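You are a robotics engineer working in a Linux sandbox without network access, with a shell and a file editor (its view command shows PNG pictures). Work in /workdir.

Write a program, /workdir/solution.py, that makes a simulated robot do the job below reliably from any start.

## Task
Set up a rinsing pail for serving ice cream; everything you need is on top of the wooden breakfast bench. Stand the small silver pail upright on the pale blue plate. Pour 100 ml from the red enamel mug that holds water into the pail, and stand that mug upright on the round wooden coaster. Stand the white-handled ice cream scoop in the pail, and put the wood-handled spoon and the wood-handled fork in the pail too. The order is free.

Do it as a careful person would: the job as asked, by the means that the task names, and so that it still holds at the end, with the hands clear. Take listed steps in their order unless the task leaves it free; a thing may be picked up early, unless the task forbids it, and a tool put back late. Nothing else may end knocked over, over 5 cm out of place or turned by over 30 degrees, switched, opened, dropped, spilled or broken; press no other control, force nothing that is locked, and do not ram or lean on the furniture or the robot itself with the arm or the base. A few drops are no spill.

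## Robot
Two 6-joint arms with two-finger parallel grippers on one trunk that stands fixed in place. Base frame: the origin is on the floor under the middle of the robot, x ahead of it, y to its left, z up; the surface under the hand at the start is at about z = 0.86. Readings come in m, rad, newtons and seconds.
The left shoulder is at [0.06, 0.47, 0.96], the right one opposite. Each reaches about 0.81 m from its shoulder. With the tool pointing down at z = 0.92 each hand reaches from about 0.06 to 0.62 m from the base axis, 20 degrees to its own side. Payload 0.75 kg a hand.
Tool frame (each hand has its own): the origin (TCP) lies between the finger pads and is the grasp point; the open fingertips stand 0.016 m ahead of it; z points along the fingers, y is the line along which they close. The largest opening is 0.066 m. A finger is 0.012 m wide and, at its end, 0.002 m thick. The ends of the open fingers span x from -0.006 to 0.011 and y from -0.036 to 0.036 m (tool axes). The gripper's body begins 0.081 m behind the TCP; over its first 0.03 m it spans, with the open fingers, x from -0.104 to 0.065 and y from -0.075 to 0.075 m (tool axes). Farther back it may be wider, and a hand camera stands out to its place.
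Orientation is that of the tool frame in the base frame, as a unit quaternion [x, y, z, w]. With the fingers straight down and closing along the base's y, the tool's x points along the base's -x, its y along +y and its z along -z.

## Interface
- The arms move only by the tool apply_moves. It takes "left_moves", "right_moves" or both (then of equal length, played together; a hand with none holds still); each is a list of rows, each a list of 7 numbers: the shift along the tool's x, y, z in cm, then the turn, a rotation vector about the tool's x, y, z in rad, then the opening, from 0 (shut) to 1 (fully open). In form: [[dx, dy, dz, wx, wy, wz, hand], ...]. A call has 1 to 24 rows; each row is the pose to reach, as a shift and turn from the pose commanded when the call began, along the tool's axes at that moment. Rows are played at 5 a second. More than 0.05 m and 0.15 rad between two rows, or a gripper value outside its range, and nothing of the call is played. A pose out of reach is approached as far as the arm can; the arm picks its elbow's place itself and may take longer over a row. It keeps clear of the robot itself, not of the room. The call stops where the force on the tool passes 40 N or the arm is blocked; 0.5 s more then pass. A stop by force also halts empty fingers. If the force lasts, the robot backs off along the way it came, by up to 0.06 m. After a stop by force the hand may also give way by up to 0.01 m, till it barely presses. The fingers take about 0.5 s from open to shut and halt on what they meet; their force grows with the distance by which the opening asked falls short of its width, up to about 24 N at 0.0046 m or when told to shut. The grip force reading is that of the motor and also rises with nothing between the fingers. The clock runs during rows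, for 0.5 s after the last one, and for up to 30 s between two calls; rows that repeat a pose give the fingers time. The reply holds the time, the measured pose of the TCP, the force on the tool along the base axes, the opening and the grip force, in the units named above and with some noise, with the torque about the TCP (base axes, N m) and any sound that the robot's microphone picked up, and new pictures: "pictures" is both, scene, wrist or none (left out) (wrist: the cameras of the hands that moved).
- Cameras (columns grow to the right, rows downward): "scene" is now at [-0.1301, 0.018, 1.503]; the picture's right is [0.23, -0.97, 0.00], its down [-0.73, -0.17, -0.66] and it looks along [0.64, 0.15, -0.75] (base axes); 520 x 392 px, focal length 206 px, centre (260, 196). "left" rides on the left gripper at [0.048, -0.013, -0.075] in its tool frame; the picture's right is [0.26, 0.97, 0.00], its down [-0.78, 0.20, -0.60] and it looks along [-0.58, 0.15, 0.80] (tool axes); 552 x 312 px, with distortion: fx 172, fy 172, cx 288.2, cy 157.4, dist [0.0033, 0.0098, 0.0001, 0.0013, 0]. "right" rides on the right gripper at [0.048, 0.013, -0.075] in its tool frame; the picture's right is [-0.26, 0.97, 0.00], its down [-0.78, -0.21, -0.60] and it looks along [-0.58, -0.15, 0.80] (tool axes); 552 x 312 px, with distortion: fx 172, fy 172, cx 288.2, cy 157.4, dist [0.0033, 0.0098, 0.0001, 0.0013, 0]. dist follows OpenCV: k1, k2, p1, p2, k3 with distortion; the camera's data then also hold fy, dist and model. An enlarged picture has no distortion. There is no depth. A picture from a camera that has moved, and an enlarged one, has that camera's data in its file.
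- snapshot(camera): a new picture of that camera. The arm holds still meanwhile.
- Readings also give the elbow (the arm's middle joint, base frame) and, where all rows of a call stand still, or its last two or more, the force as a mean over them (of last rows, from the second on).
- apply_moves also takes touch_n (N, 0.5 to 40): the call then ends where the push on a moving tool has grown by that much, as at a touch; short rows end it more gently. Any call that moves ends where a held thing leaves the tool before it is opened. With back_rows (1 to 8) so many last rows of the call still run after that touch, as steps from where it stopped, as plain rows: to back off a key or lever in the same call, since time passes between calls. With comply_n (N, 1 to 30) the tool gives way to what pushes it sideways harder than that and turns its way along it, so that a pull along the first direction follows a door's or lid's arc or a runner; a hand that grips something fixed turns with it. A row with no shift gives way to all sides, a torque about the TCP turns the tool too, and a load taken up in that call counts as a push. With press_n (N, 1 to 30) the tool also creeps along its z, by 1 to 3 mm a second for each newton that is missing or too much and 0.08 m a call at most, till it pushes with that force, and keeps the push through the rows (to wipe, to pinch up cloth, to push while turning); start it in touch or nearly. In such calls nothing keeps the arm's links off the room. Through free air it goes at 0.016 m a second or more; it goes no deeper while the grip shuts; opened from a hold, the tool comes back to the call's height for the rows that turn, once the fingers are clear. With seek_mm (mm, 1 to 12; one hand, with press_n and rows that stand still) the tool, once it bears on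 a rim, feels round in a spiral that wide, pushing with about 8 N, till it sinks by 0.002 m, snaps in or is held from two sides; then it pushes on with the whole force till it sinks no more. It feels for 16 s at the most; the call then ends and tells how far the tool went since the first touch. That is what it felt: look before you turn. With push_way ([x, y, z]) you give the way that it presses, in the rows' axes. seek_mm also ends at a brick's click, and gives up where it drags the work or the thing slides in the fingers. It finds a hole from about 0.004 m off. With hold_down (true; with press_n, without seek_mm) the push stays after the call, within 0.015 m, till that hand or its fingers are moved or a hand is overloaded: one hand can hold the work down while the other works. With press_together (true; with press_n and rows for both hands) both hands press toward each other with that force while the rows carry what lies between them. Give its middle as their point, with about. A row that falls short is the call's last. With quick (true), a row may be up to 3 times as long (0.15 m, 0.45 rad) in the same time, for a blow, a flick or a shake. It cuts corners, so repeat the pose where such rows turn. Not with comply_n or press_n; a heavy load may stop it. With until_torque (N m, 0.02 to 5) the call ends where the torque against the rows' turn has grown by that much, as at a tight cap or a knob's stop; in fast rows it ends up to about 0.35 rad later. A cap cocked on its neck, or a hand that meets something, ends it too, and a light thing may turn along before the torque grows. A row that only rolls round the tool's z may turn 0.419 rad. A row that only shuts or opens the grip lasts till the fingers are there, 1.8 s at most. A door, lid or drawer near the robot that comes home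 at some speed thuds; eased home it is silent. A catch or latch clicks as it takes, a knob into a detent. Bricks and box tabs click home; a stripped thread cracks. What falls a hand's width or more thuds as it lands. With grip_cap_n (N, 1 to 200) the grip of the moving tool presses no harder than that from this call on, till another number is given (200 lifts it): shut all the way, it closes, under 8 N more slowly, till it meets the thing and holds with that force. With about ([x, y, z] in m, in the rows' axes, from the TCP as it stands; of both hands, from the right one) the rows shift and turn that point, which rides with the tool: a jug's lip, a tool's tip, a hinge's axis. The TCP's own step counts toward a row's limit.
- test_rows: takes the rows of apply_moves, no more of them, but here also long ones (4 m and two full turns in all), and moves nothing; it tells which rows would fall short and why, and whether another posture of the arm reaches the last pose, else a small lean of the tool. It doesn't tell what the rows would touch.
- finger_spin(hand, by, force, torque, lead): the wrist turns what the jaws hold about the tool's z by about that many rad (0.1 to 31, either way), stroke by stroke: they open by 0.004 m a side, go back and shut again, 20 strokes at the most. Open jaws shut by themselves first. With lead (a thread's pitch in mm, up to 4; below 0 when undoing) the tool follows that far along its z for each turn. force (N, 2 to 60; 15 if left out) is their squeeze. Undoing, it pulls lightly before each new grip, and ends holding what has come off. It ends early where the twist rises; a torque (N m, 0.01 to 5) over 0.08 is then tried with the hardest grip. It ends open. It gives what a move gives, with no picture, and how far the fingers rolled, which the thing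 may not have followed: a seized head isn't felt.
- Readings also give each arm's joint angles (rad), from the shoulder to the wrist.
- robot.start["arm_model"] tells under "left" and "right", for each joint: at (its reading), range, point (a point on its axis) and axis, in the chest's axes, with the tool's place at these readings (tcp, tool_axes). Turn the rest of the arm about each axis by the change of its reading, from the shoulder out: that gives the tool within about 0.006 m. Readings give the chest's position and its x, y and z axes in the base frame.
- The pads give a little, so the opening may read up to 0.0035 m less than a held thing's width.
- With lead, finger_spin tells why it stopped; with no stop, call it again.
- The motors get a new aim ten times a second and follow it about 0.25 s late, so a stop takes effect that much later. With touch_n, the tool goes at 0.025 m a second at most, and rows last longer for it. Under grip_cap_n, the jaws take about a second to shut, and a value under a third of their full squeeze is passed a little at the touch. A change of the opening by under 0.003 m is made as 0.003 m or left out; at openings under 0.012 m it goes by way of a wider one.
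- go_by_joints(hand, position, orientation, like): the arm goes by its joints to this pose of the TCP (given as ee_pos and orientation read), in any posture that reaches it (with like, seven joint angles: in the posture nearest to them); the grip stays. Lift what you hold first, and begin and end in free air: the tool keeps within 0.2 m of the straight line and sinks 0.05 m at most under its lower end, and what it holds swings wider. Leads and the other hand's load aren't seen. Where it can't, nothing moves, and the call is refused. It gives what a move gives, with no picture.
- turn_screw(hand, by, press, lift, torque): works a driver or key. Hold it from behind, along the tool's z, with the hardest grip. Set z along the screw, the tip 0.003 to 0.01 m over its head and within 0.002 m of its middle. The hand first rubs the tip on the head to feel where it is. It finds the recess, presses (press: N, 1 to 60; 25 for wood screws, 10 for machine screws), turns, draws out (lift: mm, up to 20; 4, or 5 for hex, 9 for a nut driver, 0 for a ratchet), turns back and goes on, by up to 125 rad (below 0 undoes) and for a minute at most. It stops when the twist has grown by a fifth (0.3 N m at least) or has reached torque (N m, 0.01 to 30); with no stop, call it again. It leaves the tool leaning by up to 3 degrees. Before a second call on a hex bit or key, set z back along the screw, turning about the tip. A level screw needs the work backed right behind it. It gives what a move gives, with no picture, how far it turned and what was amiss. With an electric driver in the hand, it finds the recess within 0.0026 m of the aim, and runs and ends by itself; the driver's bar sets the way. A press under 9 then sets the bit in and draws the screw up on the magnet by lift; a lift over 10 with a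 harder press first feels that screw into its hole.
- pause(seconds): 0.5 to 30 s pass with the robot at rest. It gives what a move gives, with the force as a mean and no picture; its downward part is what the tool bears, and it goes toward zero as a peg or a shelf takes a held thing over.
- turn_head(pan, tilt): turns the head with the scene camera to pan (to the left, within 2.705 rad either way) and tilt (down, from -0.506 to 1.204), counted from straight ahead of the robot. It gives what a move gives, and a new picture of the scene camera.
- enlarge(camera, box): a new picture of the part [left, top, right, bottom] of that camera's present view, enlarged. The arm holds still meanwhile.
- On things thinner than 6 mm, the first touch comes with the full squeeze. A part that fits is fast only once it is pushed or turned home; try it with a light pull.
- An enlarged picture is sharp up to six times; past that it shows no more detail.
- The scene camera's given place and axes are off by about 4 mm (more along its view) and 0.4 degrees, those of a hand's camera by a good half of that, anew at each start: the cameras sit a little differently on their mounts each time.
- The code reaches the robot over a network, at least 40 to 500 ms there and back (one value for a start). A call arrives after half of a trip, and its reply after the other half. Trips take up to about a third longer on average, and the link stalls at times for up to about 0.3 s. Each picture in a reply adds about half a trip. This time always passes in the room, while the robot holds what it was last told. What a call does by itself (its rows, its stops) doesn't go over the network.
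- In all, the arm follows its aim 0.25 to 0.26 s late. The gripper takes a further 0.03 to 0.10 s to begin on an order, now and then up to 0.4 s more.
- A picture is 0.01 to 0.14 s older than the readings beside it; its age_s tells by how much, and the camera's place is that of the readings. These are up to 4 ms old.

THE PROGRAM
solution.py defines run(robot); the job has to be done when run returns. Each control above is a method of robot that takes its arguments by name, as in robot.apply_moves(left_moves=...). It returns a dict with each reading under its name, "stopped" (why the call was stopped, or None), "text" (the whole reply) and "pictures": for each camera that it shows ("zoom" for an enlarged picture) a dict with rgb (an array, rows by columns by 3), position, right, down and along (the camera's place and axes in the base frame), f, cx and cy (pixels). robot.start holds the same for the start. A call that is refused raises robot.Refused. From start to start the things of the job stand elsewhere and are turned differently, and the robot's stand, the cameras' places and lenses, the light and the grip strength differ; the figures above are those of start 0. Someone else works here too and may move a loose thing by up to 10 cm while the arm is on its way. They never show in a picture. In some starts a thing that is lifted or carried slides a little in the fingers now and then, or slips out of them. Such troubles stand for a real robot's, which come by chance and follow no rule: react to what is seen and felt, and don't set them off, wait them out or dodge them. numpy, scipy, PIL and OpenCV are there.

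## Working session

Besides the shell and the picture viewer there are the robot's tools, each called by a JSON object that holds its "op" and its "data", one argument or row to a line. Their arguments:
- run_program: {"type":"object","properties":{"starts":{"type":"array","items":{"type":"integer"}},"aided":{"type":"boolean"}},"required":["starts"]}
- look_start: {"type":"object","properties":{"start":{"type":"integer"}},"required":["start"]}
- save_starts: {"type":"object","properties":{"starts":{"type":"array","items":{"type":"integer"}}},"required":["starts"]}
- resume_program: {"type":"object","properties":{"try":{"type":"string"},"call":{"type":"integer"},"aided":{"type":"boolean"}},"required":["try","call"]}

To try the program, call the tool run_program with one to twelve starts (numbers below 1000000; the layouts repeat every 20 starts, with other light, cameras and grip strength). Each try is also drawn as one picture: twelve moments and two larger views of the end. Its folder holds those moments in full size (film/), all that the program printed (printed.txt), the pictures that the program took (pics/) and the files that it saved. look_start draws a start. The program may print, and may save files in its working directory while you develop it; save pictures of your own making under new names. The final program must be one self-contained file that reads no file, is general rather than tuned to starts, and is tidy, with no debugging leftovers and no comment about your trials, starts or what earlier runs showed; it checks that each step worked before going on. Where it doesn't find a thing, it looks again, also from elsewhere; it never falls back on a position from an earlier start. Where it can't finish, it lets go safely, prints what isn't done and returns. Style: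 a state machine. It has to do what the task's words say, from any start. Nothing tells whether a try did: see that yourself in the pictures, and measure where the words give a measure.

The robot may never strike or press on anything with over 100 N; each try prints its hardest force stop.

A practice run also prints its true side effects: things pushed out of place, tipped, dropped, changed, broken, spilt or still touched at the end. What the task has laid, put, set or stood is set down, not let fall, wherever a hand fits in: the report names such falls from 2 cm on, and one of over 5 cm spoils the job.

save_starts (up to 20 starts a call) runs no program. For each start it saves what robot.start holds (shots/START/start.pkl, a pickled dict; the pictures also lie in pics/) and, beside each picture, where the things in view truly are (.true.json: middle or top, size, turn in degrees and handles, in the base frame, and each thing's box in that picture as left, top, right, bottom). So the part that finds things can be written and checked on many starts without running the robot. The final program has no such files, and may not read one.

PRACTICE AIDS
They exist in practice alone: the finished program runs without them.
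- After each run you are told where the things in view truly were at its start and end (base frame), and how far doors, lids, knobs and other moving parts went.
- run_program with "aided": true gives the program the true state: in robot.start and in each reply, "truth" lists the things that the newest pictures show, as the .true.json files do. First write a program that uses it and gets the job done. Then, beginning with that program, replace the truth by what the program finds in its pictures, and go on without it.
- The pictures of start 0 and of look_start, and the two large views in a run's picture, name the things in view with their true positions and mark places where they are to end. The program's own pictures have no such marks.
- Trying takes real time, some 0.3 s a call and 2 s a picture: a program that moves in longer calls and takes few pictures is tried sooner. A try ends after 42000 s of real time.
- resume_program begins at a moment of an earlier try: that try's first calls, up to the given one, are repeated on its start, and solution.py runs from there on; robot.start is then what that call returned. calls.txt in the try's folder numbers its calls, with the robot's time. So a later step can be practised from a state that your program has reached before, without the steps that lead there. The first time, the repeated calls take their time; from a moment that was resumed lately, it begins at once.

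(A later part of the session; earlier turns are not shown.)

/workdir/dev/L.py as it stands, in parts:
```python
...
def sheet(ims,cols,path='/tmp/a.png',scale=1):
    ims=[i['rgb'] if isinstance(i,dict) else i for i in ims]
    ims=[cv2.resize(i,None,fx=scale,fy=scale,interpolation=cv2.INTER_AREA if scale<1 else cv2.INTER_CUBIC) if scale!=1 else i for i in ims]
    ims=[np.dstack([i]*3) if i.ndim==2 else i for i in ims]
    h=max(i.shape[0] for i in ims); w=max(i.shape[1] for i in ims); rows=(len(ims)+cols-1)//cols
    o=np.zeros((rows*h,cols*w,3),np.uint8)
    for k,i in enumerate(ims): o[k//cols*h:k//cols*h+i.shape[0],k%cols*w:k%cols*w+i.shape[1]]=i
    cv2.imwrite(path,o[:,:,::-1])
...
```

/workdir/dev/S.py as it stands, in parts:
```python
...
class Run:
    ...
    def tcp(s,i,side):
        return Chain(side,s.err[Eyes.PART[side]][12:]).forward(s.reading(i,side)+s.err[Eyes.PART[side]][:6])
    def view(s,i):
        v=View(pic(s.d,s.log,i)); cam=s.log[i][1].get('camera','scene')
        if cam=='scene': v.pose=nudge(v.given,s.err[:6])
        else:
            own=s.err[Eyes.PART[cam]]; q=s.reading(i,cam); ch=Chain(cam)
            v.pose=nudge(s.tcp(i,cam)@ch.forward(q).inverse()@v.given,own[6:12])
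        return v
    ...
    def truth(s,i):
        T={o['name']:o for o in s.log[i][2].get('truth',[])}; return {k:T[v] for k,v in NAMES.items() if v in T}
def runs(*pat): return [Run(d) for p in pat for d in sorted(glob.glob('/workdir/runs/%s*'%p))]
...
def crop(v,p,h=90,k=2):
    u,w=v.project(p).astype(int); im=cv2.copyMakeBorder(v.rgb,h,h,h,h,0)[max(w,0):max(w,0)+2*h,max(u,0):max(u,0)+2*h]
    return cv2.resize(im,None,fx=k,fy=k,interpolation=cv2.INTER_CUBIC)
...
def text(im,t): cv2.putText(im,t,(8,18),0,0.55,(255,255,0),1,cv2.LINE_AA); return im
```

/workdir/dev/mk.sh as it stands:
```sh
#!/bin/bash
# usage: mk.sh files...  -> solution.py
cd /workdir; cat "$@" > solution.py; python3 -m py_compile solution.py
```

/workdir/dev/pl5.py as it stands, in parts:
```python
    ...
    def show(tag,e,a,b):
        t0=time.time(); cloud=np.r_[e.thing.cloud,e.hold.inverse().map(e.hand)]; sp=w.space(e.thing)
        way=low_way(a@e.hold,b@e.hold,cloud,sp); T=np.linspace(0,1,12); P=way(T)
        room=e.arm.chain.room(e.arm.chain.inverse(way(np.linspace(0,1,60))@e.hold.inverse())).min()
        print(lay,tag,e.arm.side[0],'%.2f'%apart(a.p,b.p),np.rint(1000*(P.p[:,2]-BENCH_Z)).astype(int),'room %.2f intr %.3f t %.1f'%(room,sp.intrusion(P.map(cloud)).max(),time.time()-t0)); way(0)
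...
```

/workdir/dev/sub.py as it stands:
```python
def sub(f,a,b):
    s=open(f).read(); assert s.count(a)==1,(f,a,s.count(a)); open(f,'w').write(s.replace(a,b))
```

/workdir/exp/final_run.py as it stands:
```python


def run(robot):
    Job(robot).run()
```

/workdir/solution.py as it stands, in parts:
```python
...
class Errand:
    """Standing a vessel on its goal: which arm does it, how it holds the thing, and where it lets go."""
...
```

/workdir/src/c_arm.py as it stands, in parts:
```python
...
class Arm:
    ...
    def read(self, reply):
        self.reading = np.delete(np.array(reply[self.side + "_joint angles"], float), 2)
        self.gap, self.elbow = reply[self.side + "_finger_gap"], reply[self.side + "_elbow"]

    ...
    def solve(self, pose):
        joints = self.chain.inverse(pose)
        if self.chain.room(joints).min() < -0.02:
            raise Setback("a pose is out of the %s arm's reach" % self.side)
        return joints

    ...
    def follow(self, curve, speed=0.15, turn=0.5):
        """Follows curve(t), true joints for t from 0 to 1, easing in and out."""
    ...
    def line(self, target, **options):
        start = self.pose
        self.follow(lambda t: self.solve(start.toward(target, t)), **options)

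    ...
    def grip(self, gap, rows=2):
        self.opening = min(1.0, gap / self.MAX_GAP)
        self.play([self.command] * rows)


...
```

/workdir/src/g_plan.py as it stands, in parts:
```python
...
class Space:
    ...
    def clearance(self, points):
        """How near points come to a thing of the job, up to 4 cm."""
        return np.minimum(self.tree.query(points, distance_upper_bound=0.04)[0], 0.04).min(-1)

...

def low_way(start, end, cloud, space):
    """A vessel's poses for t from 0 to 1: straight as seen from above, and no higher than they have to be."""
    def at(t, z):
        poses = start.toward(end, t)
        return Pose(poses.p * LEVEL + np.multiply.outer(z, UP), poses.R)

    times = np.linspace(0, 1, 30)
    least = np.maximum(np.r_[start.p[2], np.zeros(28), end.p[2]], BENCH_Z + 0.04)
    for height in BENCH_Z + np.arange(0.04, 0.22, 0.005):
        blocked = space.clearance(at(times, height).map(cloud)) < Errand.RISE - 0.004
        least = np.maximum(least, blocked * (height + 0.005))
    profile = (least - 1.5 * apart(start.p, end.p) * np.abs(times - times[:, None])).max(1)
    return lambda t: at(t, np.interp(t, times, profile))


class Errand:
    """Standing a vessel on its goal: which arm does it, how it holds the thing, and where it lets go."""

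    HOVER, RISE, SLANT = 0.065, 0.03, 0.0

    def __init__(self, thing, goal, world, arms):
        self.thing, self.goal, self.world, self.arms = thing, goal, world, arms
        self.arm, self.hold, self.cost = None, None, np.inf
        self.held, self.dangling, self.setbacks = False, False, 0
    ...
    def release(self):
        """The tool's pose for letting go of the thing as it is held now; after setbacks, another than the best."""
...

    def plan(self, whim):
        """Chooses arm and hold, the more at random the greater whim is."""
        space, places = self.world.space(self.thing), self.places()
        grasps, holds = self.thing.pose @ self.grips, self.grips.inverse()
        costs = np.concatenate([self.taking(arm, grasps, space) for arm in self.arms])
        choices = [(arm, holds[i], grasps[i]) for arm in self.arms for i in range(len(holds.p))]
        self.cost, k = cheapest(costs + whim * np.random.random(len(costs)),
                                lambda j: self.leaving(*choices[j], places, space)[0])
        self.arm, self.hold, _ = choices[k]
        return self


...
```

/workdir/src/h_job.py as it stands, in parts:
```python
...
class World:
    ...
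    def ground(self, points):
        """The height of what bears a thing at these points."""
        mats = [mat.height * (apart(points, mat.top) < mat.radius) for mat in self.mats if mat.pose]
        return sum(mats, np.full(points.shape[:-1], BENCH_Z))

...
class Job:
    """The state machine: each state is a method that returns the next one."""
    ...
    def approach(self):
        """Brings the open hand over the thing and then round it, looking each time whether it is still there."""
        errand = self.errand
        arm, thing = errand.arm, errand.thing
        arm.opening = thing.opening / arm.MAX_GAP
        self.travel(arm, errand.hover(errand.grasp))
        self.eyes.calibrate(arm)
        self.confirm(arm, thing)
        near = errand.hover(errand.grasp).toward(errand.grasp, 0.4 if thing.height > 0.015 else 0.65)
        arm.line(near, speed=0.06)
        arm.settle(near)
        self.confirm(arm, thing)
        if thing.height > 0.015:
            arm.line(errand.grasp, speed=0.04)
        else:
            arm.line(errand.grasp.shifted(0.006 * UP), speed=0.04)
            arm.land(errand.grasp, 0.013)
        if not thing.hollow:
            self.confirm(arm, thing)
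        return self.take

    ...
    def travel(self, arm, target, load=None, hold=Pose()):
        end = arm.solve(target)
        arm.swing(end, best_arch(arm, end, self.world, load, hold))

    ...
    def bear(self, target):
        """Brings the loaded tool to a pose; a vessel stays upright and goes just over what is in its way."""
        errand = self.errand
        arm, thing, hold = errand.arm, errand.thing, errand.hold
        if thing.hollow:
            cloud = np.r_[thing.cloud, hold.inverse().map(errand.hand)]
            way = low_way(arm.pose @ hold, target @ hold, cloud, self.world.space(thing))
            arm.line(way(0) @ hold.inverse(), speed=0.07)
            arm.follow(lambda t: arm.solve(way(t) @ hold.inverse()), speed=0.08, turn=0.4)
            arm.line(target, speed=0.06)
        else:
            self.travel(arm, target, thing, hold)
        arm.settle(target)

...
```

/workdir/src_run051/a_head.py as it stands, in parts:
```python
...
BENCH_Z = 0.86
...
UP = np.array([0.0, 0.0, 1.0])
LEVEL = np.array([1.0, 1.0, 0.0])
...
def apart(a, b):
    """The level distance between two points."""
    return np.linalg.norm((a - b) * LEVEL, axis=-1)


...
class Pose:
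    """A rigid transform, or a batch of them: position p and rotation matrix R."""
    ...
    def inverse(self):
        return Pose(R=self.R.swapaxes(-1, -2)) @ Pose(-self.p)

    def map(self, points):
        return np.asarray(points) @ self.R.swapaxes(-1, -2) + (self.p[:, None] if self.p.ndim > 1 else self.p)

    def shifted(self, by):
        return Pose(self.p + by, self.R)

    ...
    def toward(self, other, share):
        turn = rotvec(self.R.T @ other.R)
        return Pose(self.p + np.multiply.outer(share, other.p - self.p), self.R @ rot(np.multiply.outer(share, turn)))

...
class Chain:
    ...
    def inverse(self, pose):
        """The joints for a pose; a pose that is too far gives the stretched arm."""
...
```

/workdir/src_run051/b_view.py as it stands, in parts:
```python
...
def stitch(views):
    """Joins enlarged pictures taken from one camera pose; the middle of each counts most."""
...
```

```bash
cd /workdir && cat > dev/ev22.py <<'E'
exec(open('/workdir/dev/S.py').read())
ims=[]
for r in runs('052'):
    i=[s[0] for s in r.states('recover') if s[2]['thing']=='mug' and any(c[0]<s[0] and c[2]['thing']=='mug' for c in r.states('carry'))][0]
    print(r.name,i)
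    for j in range(i-3,i+9):
        T=r.truth(j); e=r.log[j]
        print('  ',j,e[0],e[2].get('left_finger_gap'),r.tcp(j,'left').p.round(3),{k:(T[k].get('centre'),T[k].get('size')) for k in('mug',) if k in T})
    k=[j for j in r.pics() if j>i][0]
    v=stitch([r.view(j) for j in range(k,k+4)])
    ims.append(text(np.ascontiguousarray(crop(v,r.tcp(i,'left').p-.08*UP,240,1)),r.name))
sheet(ims,3)
E
OMP_NUM_THREADS=1 python3 dev/ev22.py | cut -c1-170 | head -42
```

```text
052_start2033 113
   110 apply_moves 0.0035 [0.249 0.238 1.077] {'mug': ([0.241, 0.267, 1.044], [0.111, 0.072, 0.075])}
   111 apply_moves 0.0035 [0.344 0.432 0.974] {'mug': ([0.331, 0.458, 0.934], [0.111, 0.072, 0.075])}
   112 apply_moves 0.0205 [0.344 0.432 0.974] {'mug': ([0.404, 0.508, 0.892], [0.111, 0.072, 0.075])}
   113 apply_moves 0.0 [0.344 0.432 0.974] {'mug': ([0.404, 0.508, 0.892], [0.111, 0.072, 0.075])}
   114 apply_moves 0.0122 [0.344 0.432 0.974] {'mug': ([0.404, 0.508, 0.892], [0.111, 0.072, 0.075])}
   115 apply_moves 0.0301 [0.345 0.432 0.974] {'mug': ([0.404, 0.508, 0.892], [0.111, 0.072, 0.075])}
   116 apply_moves 0.0301 [0.344 0.433 1.025] {'mug': ([0.404, 0.508, 0.892], [0.111, 0.072, 0.075])}
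   117 apply_moves 0.0301 [0.145 0.729 1.203] {'mug': ([0.404, 0.508, 0.892], [0.111, 0.072, 0.075])}
   118 go_by_joints 0.0301 [0.12  0.737 1.2  ] {'mug': ([0.404, 0.508, 0.892], [0.111, 0.072, 0.075])}
   119 enlarge None [0.12  0.737 1.2  ] {'mug': ([0.404, 0.508, 0.892], [0.111, 0.072, 0.075])}
   120 enlarge None [0.12  0.737 1.2  ] {'mug': ([0.404, 0.508, 0.892], [0.111, 0.072, 0.075])}
   121 enlarge None [0.12  0.737 1.2  ] {'mug': ([0.404, 0.508, 0.892], [0.111, 0.072, 0.075])}
052_start2044 110
   107 apply_moves 0.0033 [0.352 0.418 0.983] {'mug': ([0.319, 0.393, 0.95], [0.111, 0.072, 0.075])}
   108 apply_moves 0.0033 [0.389 0.596 0.973] {'mug': ([0.356, 0.571, 0.94], [0.111, 0.072, 0.075])}
   109 apply_moves 0.0205 [0.389 0.597 0.973] {'mug': ([0.385, 0.556, 0.9], [0.111, 0.072, 0.075])}
   110 apply_moves 0.0 [0.389 0.598 0.973] {'mug': ([0.388, 0.557, 0.9], [0.111, 0.072, 0.075])}
   111 apply_moves 0.0121 [0.389 0.598 0.974] {'mug': ([0.388, 0.557, 0.9], [0.111, 0.072, 0.075])}
   112 apply_moves 0.0299 [0.389 0.598 0.974] {'mug': ([0.388, 0.557, 0.9], [0.111, 0.072, 0.075])}
   113 apply_moves 0.0299 [0.389 0.596 1.023] {'mug': ([0.388, 0.557, 0.9], [0.111, 0.072, 0.075])}
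   114 apply_moves 0.0299 [0.288 0.708 1.116] {'mug': ([0.388, 0.557, 0.9], [0.111, 0.072, 0.075])}
   115 apply_moves 0.0299 [0.146 0.73  1.202] {'mug': ([0.388, 0.557, 0.9], [0.111, 0.072, 0.075])}
   116 go_by_joints 0.0299 [0.121 0.738 1.2  ] {'mug': ([0.388, 0.557, 0.9], [0.111, 0.072, 0.075])}
   117 enlarge None [0.121 0.738 1.2  ] {'mug': ([0.388, 0.557, 0.9], [0.111, 0.072, 0.075])}
   118 enlarge None [0.121 0.738 1.2  ] {'mug': ([0.388, 0.557, 0.9], [0.111, 0.072, 0.075])}
052_start2047 123
   120 apply_moves 0.0036 [0.33  0.208 1.075] {'mug': ([0.302, 0.198, 1.044], [0.111, 0.072, 0.075])}
   121 apply_moves 0.0036 [0.343 0.451 0.98 ] {'mug': ([0.318, 0.436, 0.949], [0.111, 0.072, 0.075])}
   122 apply_moves 0.0196 [0.343 0.451 0.98 ] {'mug': ([0.325, 0.426, 0.9], [0.111, 0.072, 0.075])}
   123 apply_moves 0.0 [0.343 0.451 0.98 ] {'mug': ([0.321, 0.447, 0.897], [0.111, 0.072, 0.075])}
   124 apply_moves 0.0121 [0.343 0.451 0.98 ] {'mug': ([0.321, 0.447, 0.897], [0.111, 0.072, 0.075])}
   125 apply_moves 0.0301 [0.343 0.451 0.98 ] {'mug': ([0.321, 0.447, 0.897], [0.111, 0.072, 0.075])}
   126 apply_moves 0.0301 [0.343 0.45  1.032] {'mug': ([0.321, 0.447, 0.897], [0.111, 0.072, 0.075])}
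   127 apply_moves 0.0301 [0.303 0.631 1.119] {'mug': ([0.321, 0.447, 0.897], [0.111, 0.072, 0.075])}
   128 apply_moves 0.0301 [0.149 0.73  1.2  ] {'mug': ([0.321, 0.447, 0.897], [0.111, 0.072, 0.075])}
   129 go_by_joints 0.0301 [0.124 0.738 1.199] {'mug': ([0.321, 0.447, 0.897], [0.111, 0.072, 0.075])}
   130 enlarge None [0.124 0.738 1.199] {'mug': ([0.321, 0.447, 0.897], [0.111, 0.072, 0.075])}
   131 enlarge None [0.124 0.738 1.199] {'mug': ([0.321, 0.447, 0.897], [0.111, 0.072, 0.075])}
052_start2050 109
   106 apply_moves 0.0035 [0.324 0.201 1.075] {'mug': ([0.285, 0.195, 1.039], [0.111, 0.072, 0.075])}
   107 apply_moves 0.0035 [0.384 0.378 0.976] {'mug': ([0.347, 0.368, 0.941], [0.111, 0.072, 0.075])}
```

View /tmp/a.png

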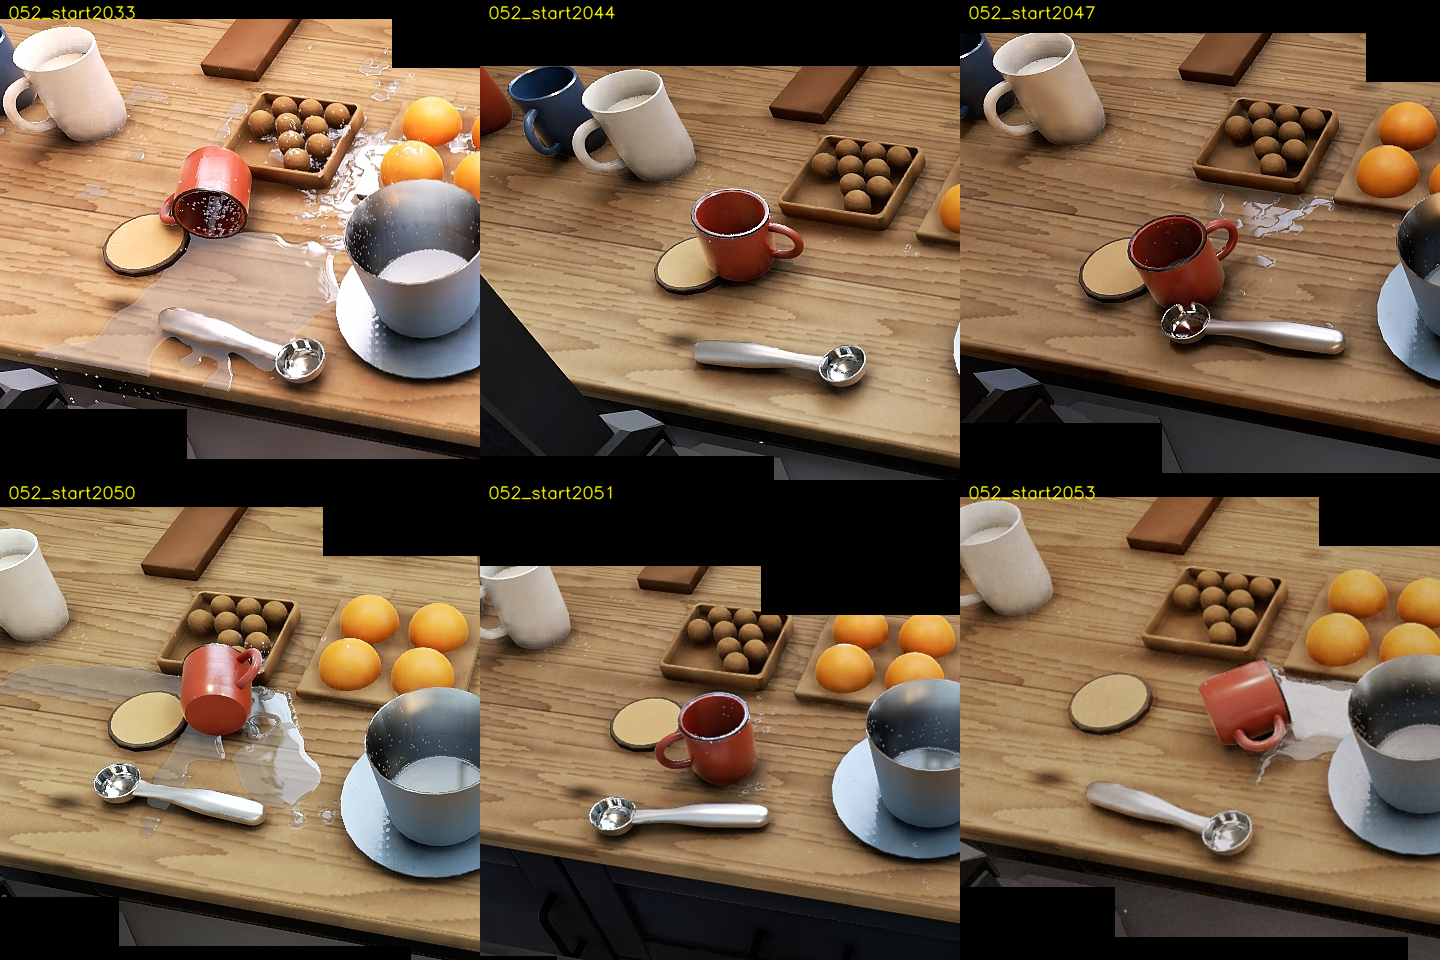

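```bash
cd /workdir && python3 - <<'E'
import re
exec(open('dev/sub.py').read())
s=open('src/g_plan.py').read()
a=s.index('def low_way'); b=s.index('class Errand:')
s=s[:a]+s[b:]
open('src/g_plan.py','w').write(s)
sub('src/g_plan.py','''    def plan(self, whim):
''','''    def low_way(self, target):
        """The tool's poses, for t from 0 to 1, that take a vessel straight to a pose and no higher than need be."""
        def at(t, z):
            poses = start.toward(end, t)
            return Pose(poses.p * LEVEL + np.multiply.outer(z, UP), poses.R) @ self.hold.inverse()

        start, end, times = self.arm.pose @ self.hold, target @ self.hold, np.linspace(0, 1, 30)
        space, cloud = self.world.space(self.thing), np.r_[self.hand, self.hold.map(self.thing.cloud)]
        least = self.world.ground(start.toward(end, times).p) + 0.02
        least[0], least[-1] = start.p[2], end.p[2]
        for z in BENCH_Z + np.arange(0.02, 0.22, 0.005):
            blocked = space.clearance(at(times, z).map(cloud)) < self.RISE - 0.006
            least = np.maximum(least, blocked * (z + 0.005))
        heights = (least - 1.5 * apart(start.p, end.p) * np.abs(times - times[:, None])).max(1)
        return lambda t: at(t, np.interp(t, times, heights))

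    def plan(self, whim):
''')
sub('src/h_job.py','''            cloud = np.r_[thing.cloud, hold.inverse().map(errand.hand)]
            way = low_way(arm.pose @ hold, target @ hold, cloud, self.world.space(thing))
            arm.line(way(0) @ hold.inverse(), speed=0.07)
            arm.follow(lambda t: arm.solve(way(t) @ hold.inverse()), speed=0.08, turn=0.4)
''','''            way = errand.low_way(target)
            arm.line(way(0), speed=0.07)
            arm.follow(lambda t: arm.solve(way(t)), speed=0.08, turn=0.4)
''')
sub('src/h_job.py','''        errand = self.errand
        arm, thing, hold = errand.arm, errand.thing, errand.hold
        if thing.hollow:
''','''        errand = self.errand
        arm, thing = errand.arm, errand.thing
        if thing.hollow:
''')
sub('src/h_job.py','self.travel(arm, target, thing, hold)','self.travel(arm, target, thing, errand.hold)')
sub('dev/pl5.py','way=low_way(a@e.hold,b@e.hold,cloud,sp);','e.arm.reading=e.arm.chain.inverse(a); lw=e.low_way(b); way=lambda t: lw(t)@e.hold;')
sub('dev/pl5.py','[11:]','[::2]')
E
cat > exp/dropmug2.py <<'E'
# practice: let the poured mug fall once on the low part of its way to the coaster, to test the recovery; no utensils
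_carry=Job.carry; _n=[0]; _init=Job.__init__
def _i(self,robot): _init(self,robot); self.steps=self.steps[:2]
def carry(self):
    e=self.errand
    if e.thing is self.world.mug and not _n[0]:
        _n[0]=1; arm=e.arm; way=e.low_way(e.release().shifted(.03*UP)); k=np.random.uniform(.5,.75); print('drop at %.2f'%k,(way(k)@e.hold).p)
        arm.follow(lambda t: arm.solve(way(k*t)),speed=.08,turn=.4); arm.grip(.02); arm.grip(0,3)
    return _carry(self)
Job.carry=carry; Job.__init__=_i
E
OMP_NUM_THREADS=1 OPENBLAS_NUM_THREADS=1 python3 dev/pl5.py; dev/mk.sh src/*.py exp/dropmug2.py exp/common.py exp/aid.py && echo ok
```

```text
0 pail l 0.19 [20 33 40 40 40 40 40 40 40 36 33 43] room 0.56 intr 0.000 t 0.3
0 full l 0.19 [ 20  35  58  81 104 126 139 140 140 140 140 143] room 0.53 intr 0.000 t 0.2
0 back l 0.30 [143 140 139 111  70  30  20  20  35  35  35  39] room 0.53 intr 0.000 t 0.3
2 pail l 0.19 [30 33 40 40 40 40 40 40 40 36 33 43] room 0.69 intr 0.000 t 0.3
2 full l 0.14 [ 31  50  69  88 107 126 135 140 140 140 140 143] room 0.54 intr 0.000 t 0.2
2 back l 0.37 [143 140 111  61  32  20  20  20  21  35  35  39] room 0.54 intr 0.000 t 0.4
4 pail l 0.15 [20 33 40 40 40 40 40 40 40 36 33 43] room 0.79 intr 0.000 t 0.3
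4 full l 0.18 [ 20  20  30  54  78 101 114 125 135 140 140 143] room 0.57 intr 0.000 t 0.4
4 back l 0.36 [143 140 114  83  50  44  20  20  21  35  35  39] room 0.57 intr 0.000 t 0.4
6 pail l 0.19 [30 33 40 40 40 40 40 40 40 36 33 43] room 0.67 intr 0.000 t 0.5
6 full l 0.14 [ 20  36  55  74  93 112 129 137 140 140 140 143] room 0.56 intr 0.000 t 0.3
6 back l 0.35 [143 137 107  60  21  20  20  20  30  35  35  39] room 0.56 intr 0.000 t 0.3
8 pail l 0.17 [30 33 40 40 40 40 40 40 40 36 33 43] room 0.65 intr 0.000 t 0.5
8 full l 0.16 [ 20  42  65  87 109 131 139 140 140 140 140 143] room 0.49 intr 0.000 t 0.4
8 back l 0.32 [143 140 125  81  50  50  50  55  55  55  41  39] room 0.50 intr 0.000 t 0.6
10 pail l 0.19 [20 33 40 40 40 40 40 40 40 36 33 43] room 0.67 intr 0.000 t 0.5
10 full l 0.14 [ 42  62  82 100 110 115 129 137 140 140 140 143] room 0.55 intr 0.000 t 0.4
10 back l 0.30 [143 140 131 110  77  45  45  35  35  35  35  39] room 0.55 intr 0.000 t 0.4
12 pail l 0.20 [20 33 40 40 40 40 40 40 40 36 33 43] room 0.49 intr 0.000 t 0.5
12 full l 0.16 [ 20  26  47  68  89 110 129 137 140 140 140 143] room 0.41 intr 0.000 t 0.3
12 back l 0.28 [143 140 127 110  83  44  20  22  35  35  35  39] room 0.41 intr 0.000 t 0.4
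14 pail r 0.17 [30 33 40 40 40 40 40 40 40 36 33 43] room 0.62 intr 0.000 t 0.3
14 full l 0.14 [ 25  43  62  80  99 117 130 137 140 140 140 143] room 0.51 intr 0.000 t 0.2
14 back l 0.23 [143 140 139 112  80  49  21  35  35  35  35  39] room 0.51 intr 0.000 t 0.2
16 pail l 0.19 [20 35 40 40 40 40 40 40 40 36 33 43] room 0.56 intr 0.000 t 0.3
16 full l 0.20 [ 20  20  23  48  73  98 123 137 140 140 140 143] room 0.51 intr 0.000 t 0.2
16 back l 0.28 [143 140 139 117  79  42  20  25  35  35  35  39] room 0.51 intr 0.000 t 0.2
18 pail l 0.22 [30 20 28 40 40 40 40 40 40 40 33 43] room 0.56 intr 0.000 t 0.3
18 full l 0.18 [ 20  24  47  71  95 119 135 140 140 140 140 143] room 0.55 intr 0.000 t 0.2
18 back l 0.30 [143 140 132  96  56  50  50  45  35  35  35  39] room 0.55 intr 0.000 t 0.3
ok
```

```bash
cd /workdir && python3 - <<'E'
exec(open('dev/sub.py').read())
sub('src/g_plan.py','''        least = self.world.ground(start.toward(end, times).p) + 0.02
        least[0], least[-1] = start.p[2], end.p[2]
        for z in BENCH_Z + np.arange(0.02, 0.22, 0.005):
            blocked = space.clearance(at(times, z).map(cloud)) < self.RISE - 0.006
''','''        levels = BENCH_Z + np.arange(0.04, 0.22, 0.005)
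        least = np.maximum(levels[0], (times == 0) * start.p[2] + (times == 1) * end.p[2])
        for z in levels:
            blocked = space.clearance(at(times, z).map(cloud)) < self.RISE - 0.004
''')
sub('dev/pl5.py','[::2]','[1::6]')
E
OMP_NUM_THREADS=1 OPENBLAS_NUM_THREADS=1 python3 dev/pl5.py
cat > dev/ev23.py <<'E'
exec(open('/workdir/dev/S.py').read())
for r in runs('052'):
    print(r.name); last={}
    for j in range(1,len(r.log)):
        for k,o in r.truth(j).items():
            c=np.array(o['centre'])
            if k in('plate','coaster') and k in last and np.linalg.norm(c-last[k])>.003:
                s=r.state_at(j); print('  ',j,k,(c-last[k]).round(3),s[1],s[2]['thing'],r.tcp(j,'left').p.round(3))
            last[k]=c
E
OMP_NUM_THREADS=1 python3 dev/ev23.py
```

```text
1 pail l 0.19 [40 40 40 40 40 40 40 40 40 40 40 43] room 0.64 intr 0.000 t 0.4
1 full l 0.17 [ 61  82 103 124 138 140 140 140 140 140 140 143] room 0.51 intr 0.000 t 0.3
1 back l 0.29 [143 140 140 122  84  47  40  40  40  40  40  40] room 0.51 intr 0.000 t 0.3
7 pail l 0.17 [40 40 40 40 40 40 40 40 40 40 40 43] room 0.69 intr 0.000 t 0.4
7 full l 0.22 [ 40  40  50  75 101 111 119 137 140 140 140 143] room 0.54 intr 0.000 t 0.3
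7 back l 0.34 [143 140 130  84  55  54  50  55  55  46  40  40] room 0.54 intr 0.000 t 0.4
13 pail l 0.17 [40 40 40 40 40 40 40 40 40 40 40 43] room 0.68 intr 0.000 t 0.4
13 full l 0.20 [ 40  40  40  51  77 103 128 140 140 140 140 143] room 0.55 intr 0.000 t 0.3
13 back l 0.33 [143 140 132  92  47  40  40  40  40  40  40  40] room 0.55 intr 0.000 t 0.4
19 pail r 0.18 [40 40 40 40 40 40 40 40 40 40 40 43] room 0.59 intr 0.000 t 0.4
19 full l 0.19 [ 40  40  41  62  87 112 134 140 140 140 140 143] room 0.46 intr 0.000 t 0.3
19 back l 0.30 [143 140 139 105  64  40  40  40  40  40  40  40] room 0.46 intr 0.000 t 0.5
052_start2033
   58 plate [-0.008  0.068  0.   ] take pail [0.355 0.028 0.946]
   112 coaster [-0.028  0.03   0.   ] carry mug [0.344 0.432 0.974]
052_start2044
   109 coaster [0.007 0.011 0.   ] carry mug [0.389 0.597 0.973]
052_start2047
052_start2050
052_start2051
   62 plate [-0.003  0.014  0.   ] bear pail [0.121 0.743 1.191]
052_start2053
```

```bash
cd /workdir && cat > dev/ev24.py <<'E'
exec(open('/workdir/dev/S.py').read())
n=0
for d in sorted(glob.glob('/workdir/runs/0[2-5]*')):
    if not os.path.exists(d+'/log.pkl'): continue
    r=Run(d); last={}
    if not r.states('pour'): continue
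    n+=1
    for j in range(1,len(r.log)):
        for k,o in r.truth(j).items():
            c=np.array(o['centre'])
            if k in('plate','coaster','pail') and k in last and np.linalg.norm(c-last[k])>.015:
                s=r.state_at(j)
                if s[2]['thing']!=k: print(r.name,j,k,(c-last[k]).round(3),s[1],s[2]['thing'])
            last[k]=c
print(n)
E
OMP_NUM_THREADS=1 python3 dev/ev24.py
```

```text
025_start31 62 plate [-0.008  0.034  0.   ] bear pail
028_start1013 36 pail [-0.05  -0.023  0.   ] prepare None
052_start2033 58 plate [-0.008  0.068  0.   ] take pail
052_start2033 112 coaster [-0.028  0.03   0.   ] carry mug
92
```

```bash
cd /workdir && dev/mk.sh src/*.py exp/final_run.py && awk 'length>120' solution.py; wc -l solution.py; cp -r src src_run053
grep -n "def low_way" -A18 solution.py
```

```text
1660 solution.py
1143:    def low_way(self, target):
1144-        """The tool's poses, for t from 0 to 1, that take a vessel straight to a pose and no higher than need be."""
1145-        def at(t, z):
1146-            poses = start.toward(end, t)
1147-            return Pose(poses.p * LEVEL + np.multiply.outer(z, UP), poses.R) @ self.hold.inverse()
1148-
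1149-        start, end, times = self.arm.pose @ self.hold, target @ self.hold, np.linspace(0, 1, 30)
1150-        space, cloud = self.world.space(self.thing), np.r_[self.hand, self.hold.map(self.thing.cloud)]
1151-        levels = BENCH_Z + np.arange(0.04, 0.22, 0.005)
1152-        least = np.maximum(levels[0], (times == 0) * start.p[2] + (times == 1) * end.p[2])
1153-        for z in levels:
1154-            blocked = space.clearance(at(times, z).map(cloud)) < self.RISE - 0.004
1155-            least = np.maximum(least, blocked * (z + 0.005))
1156-        heights = (least - 1.5 * apart(start.p, end.p) * np.abs(times - times[:, None])).max(1)
1157-        return lambda t: at(t, np.interp(t, times, heights))
1158-
1159-    def plan(self, whim):
1160-        """Chooses arm and hold, the more at random the greater whim is."""
1161-        space, places = self.world.space(self.thing), self.places()
```

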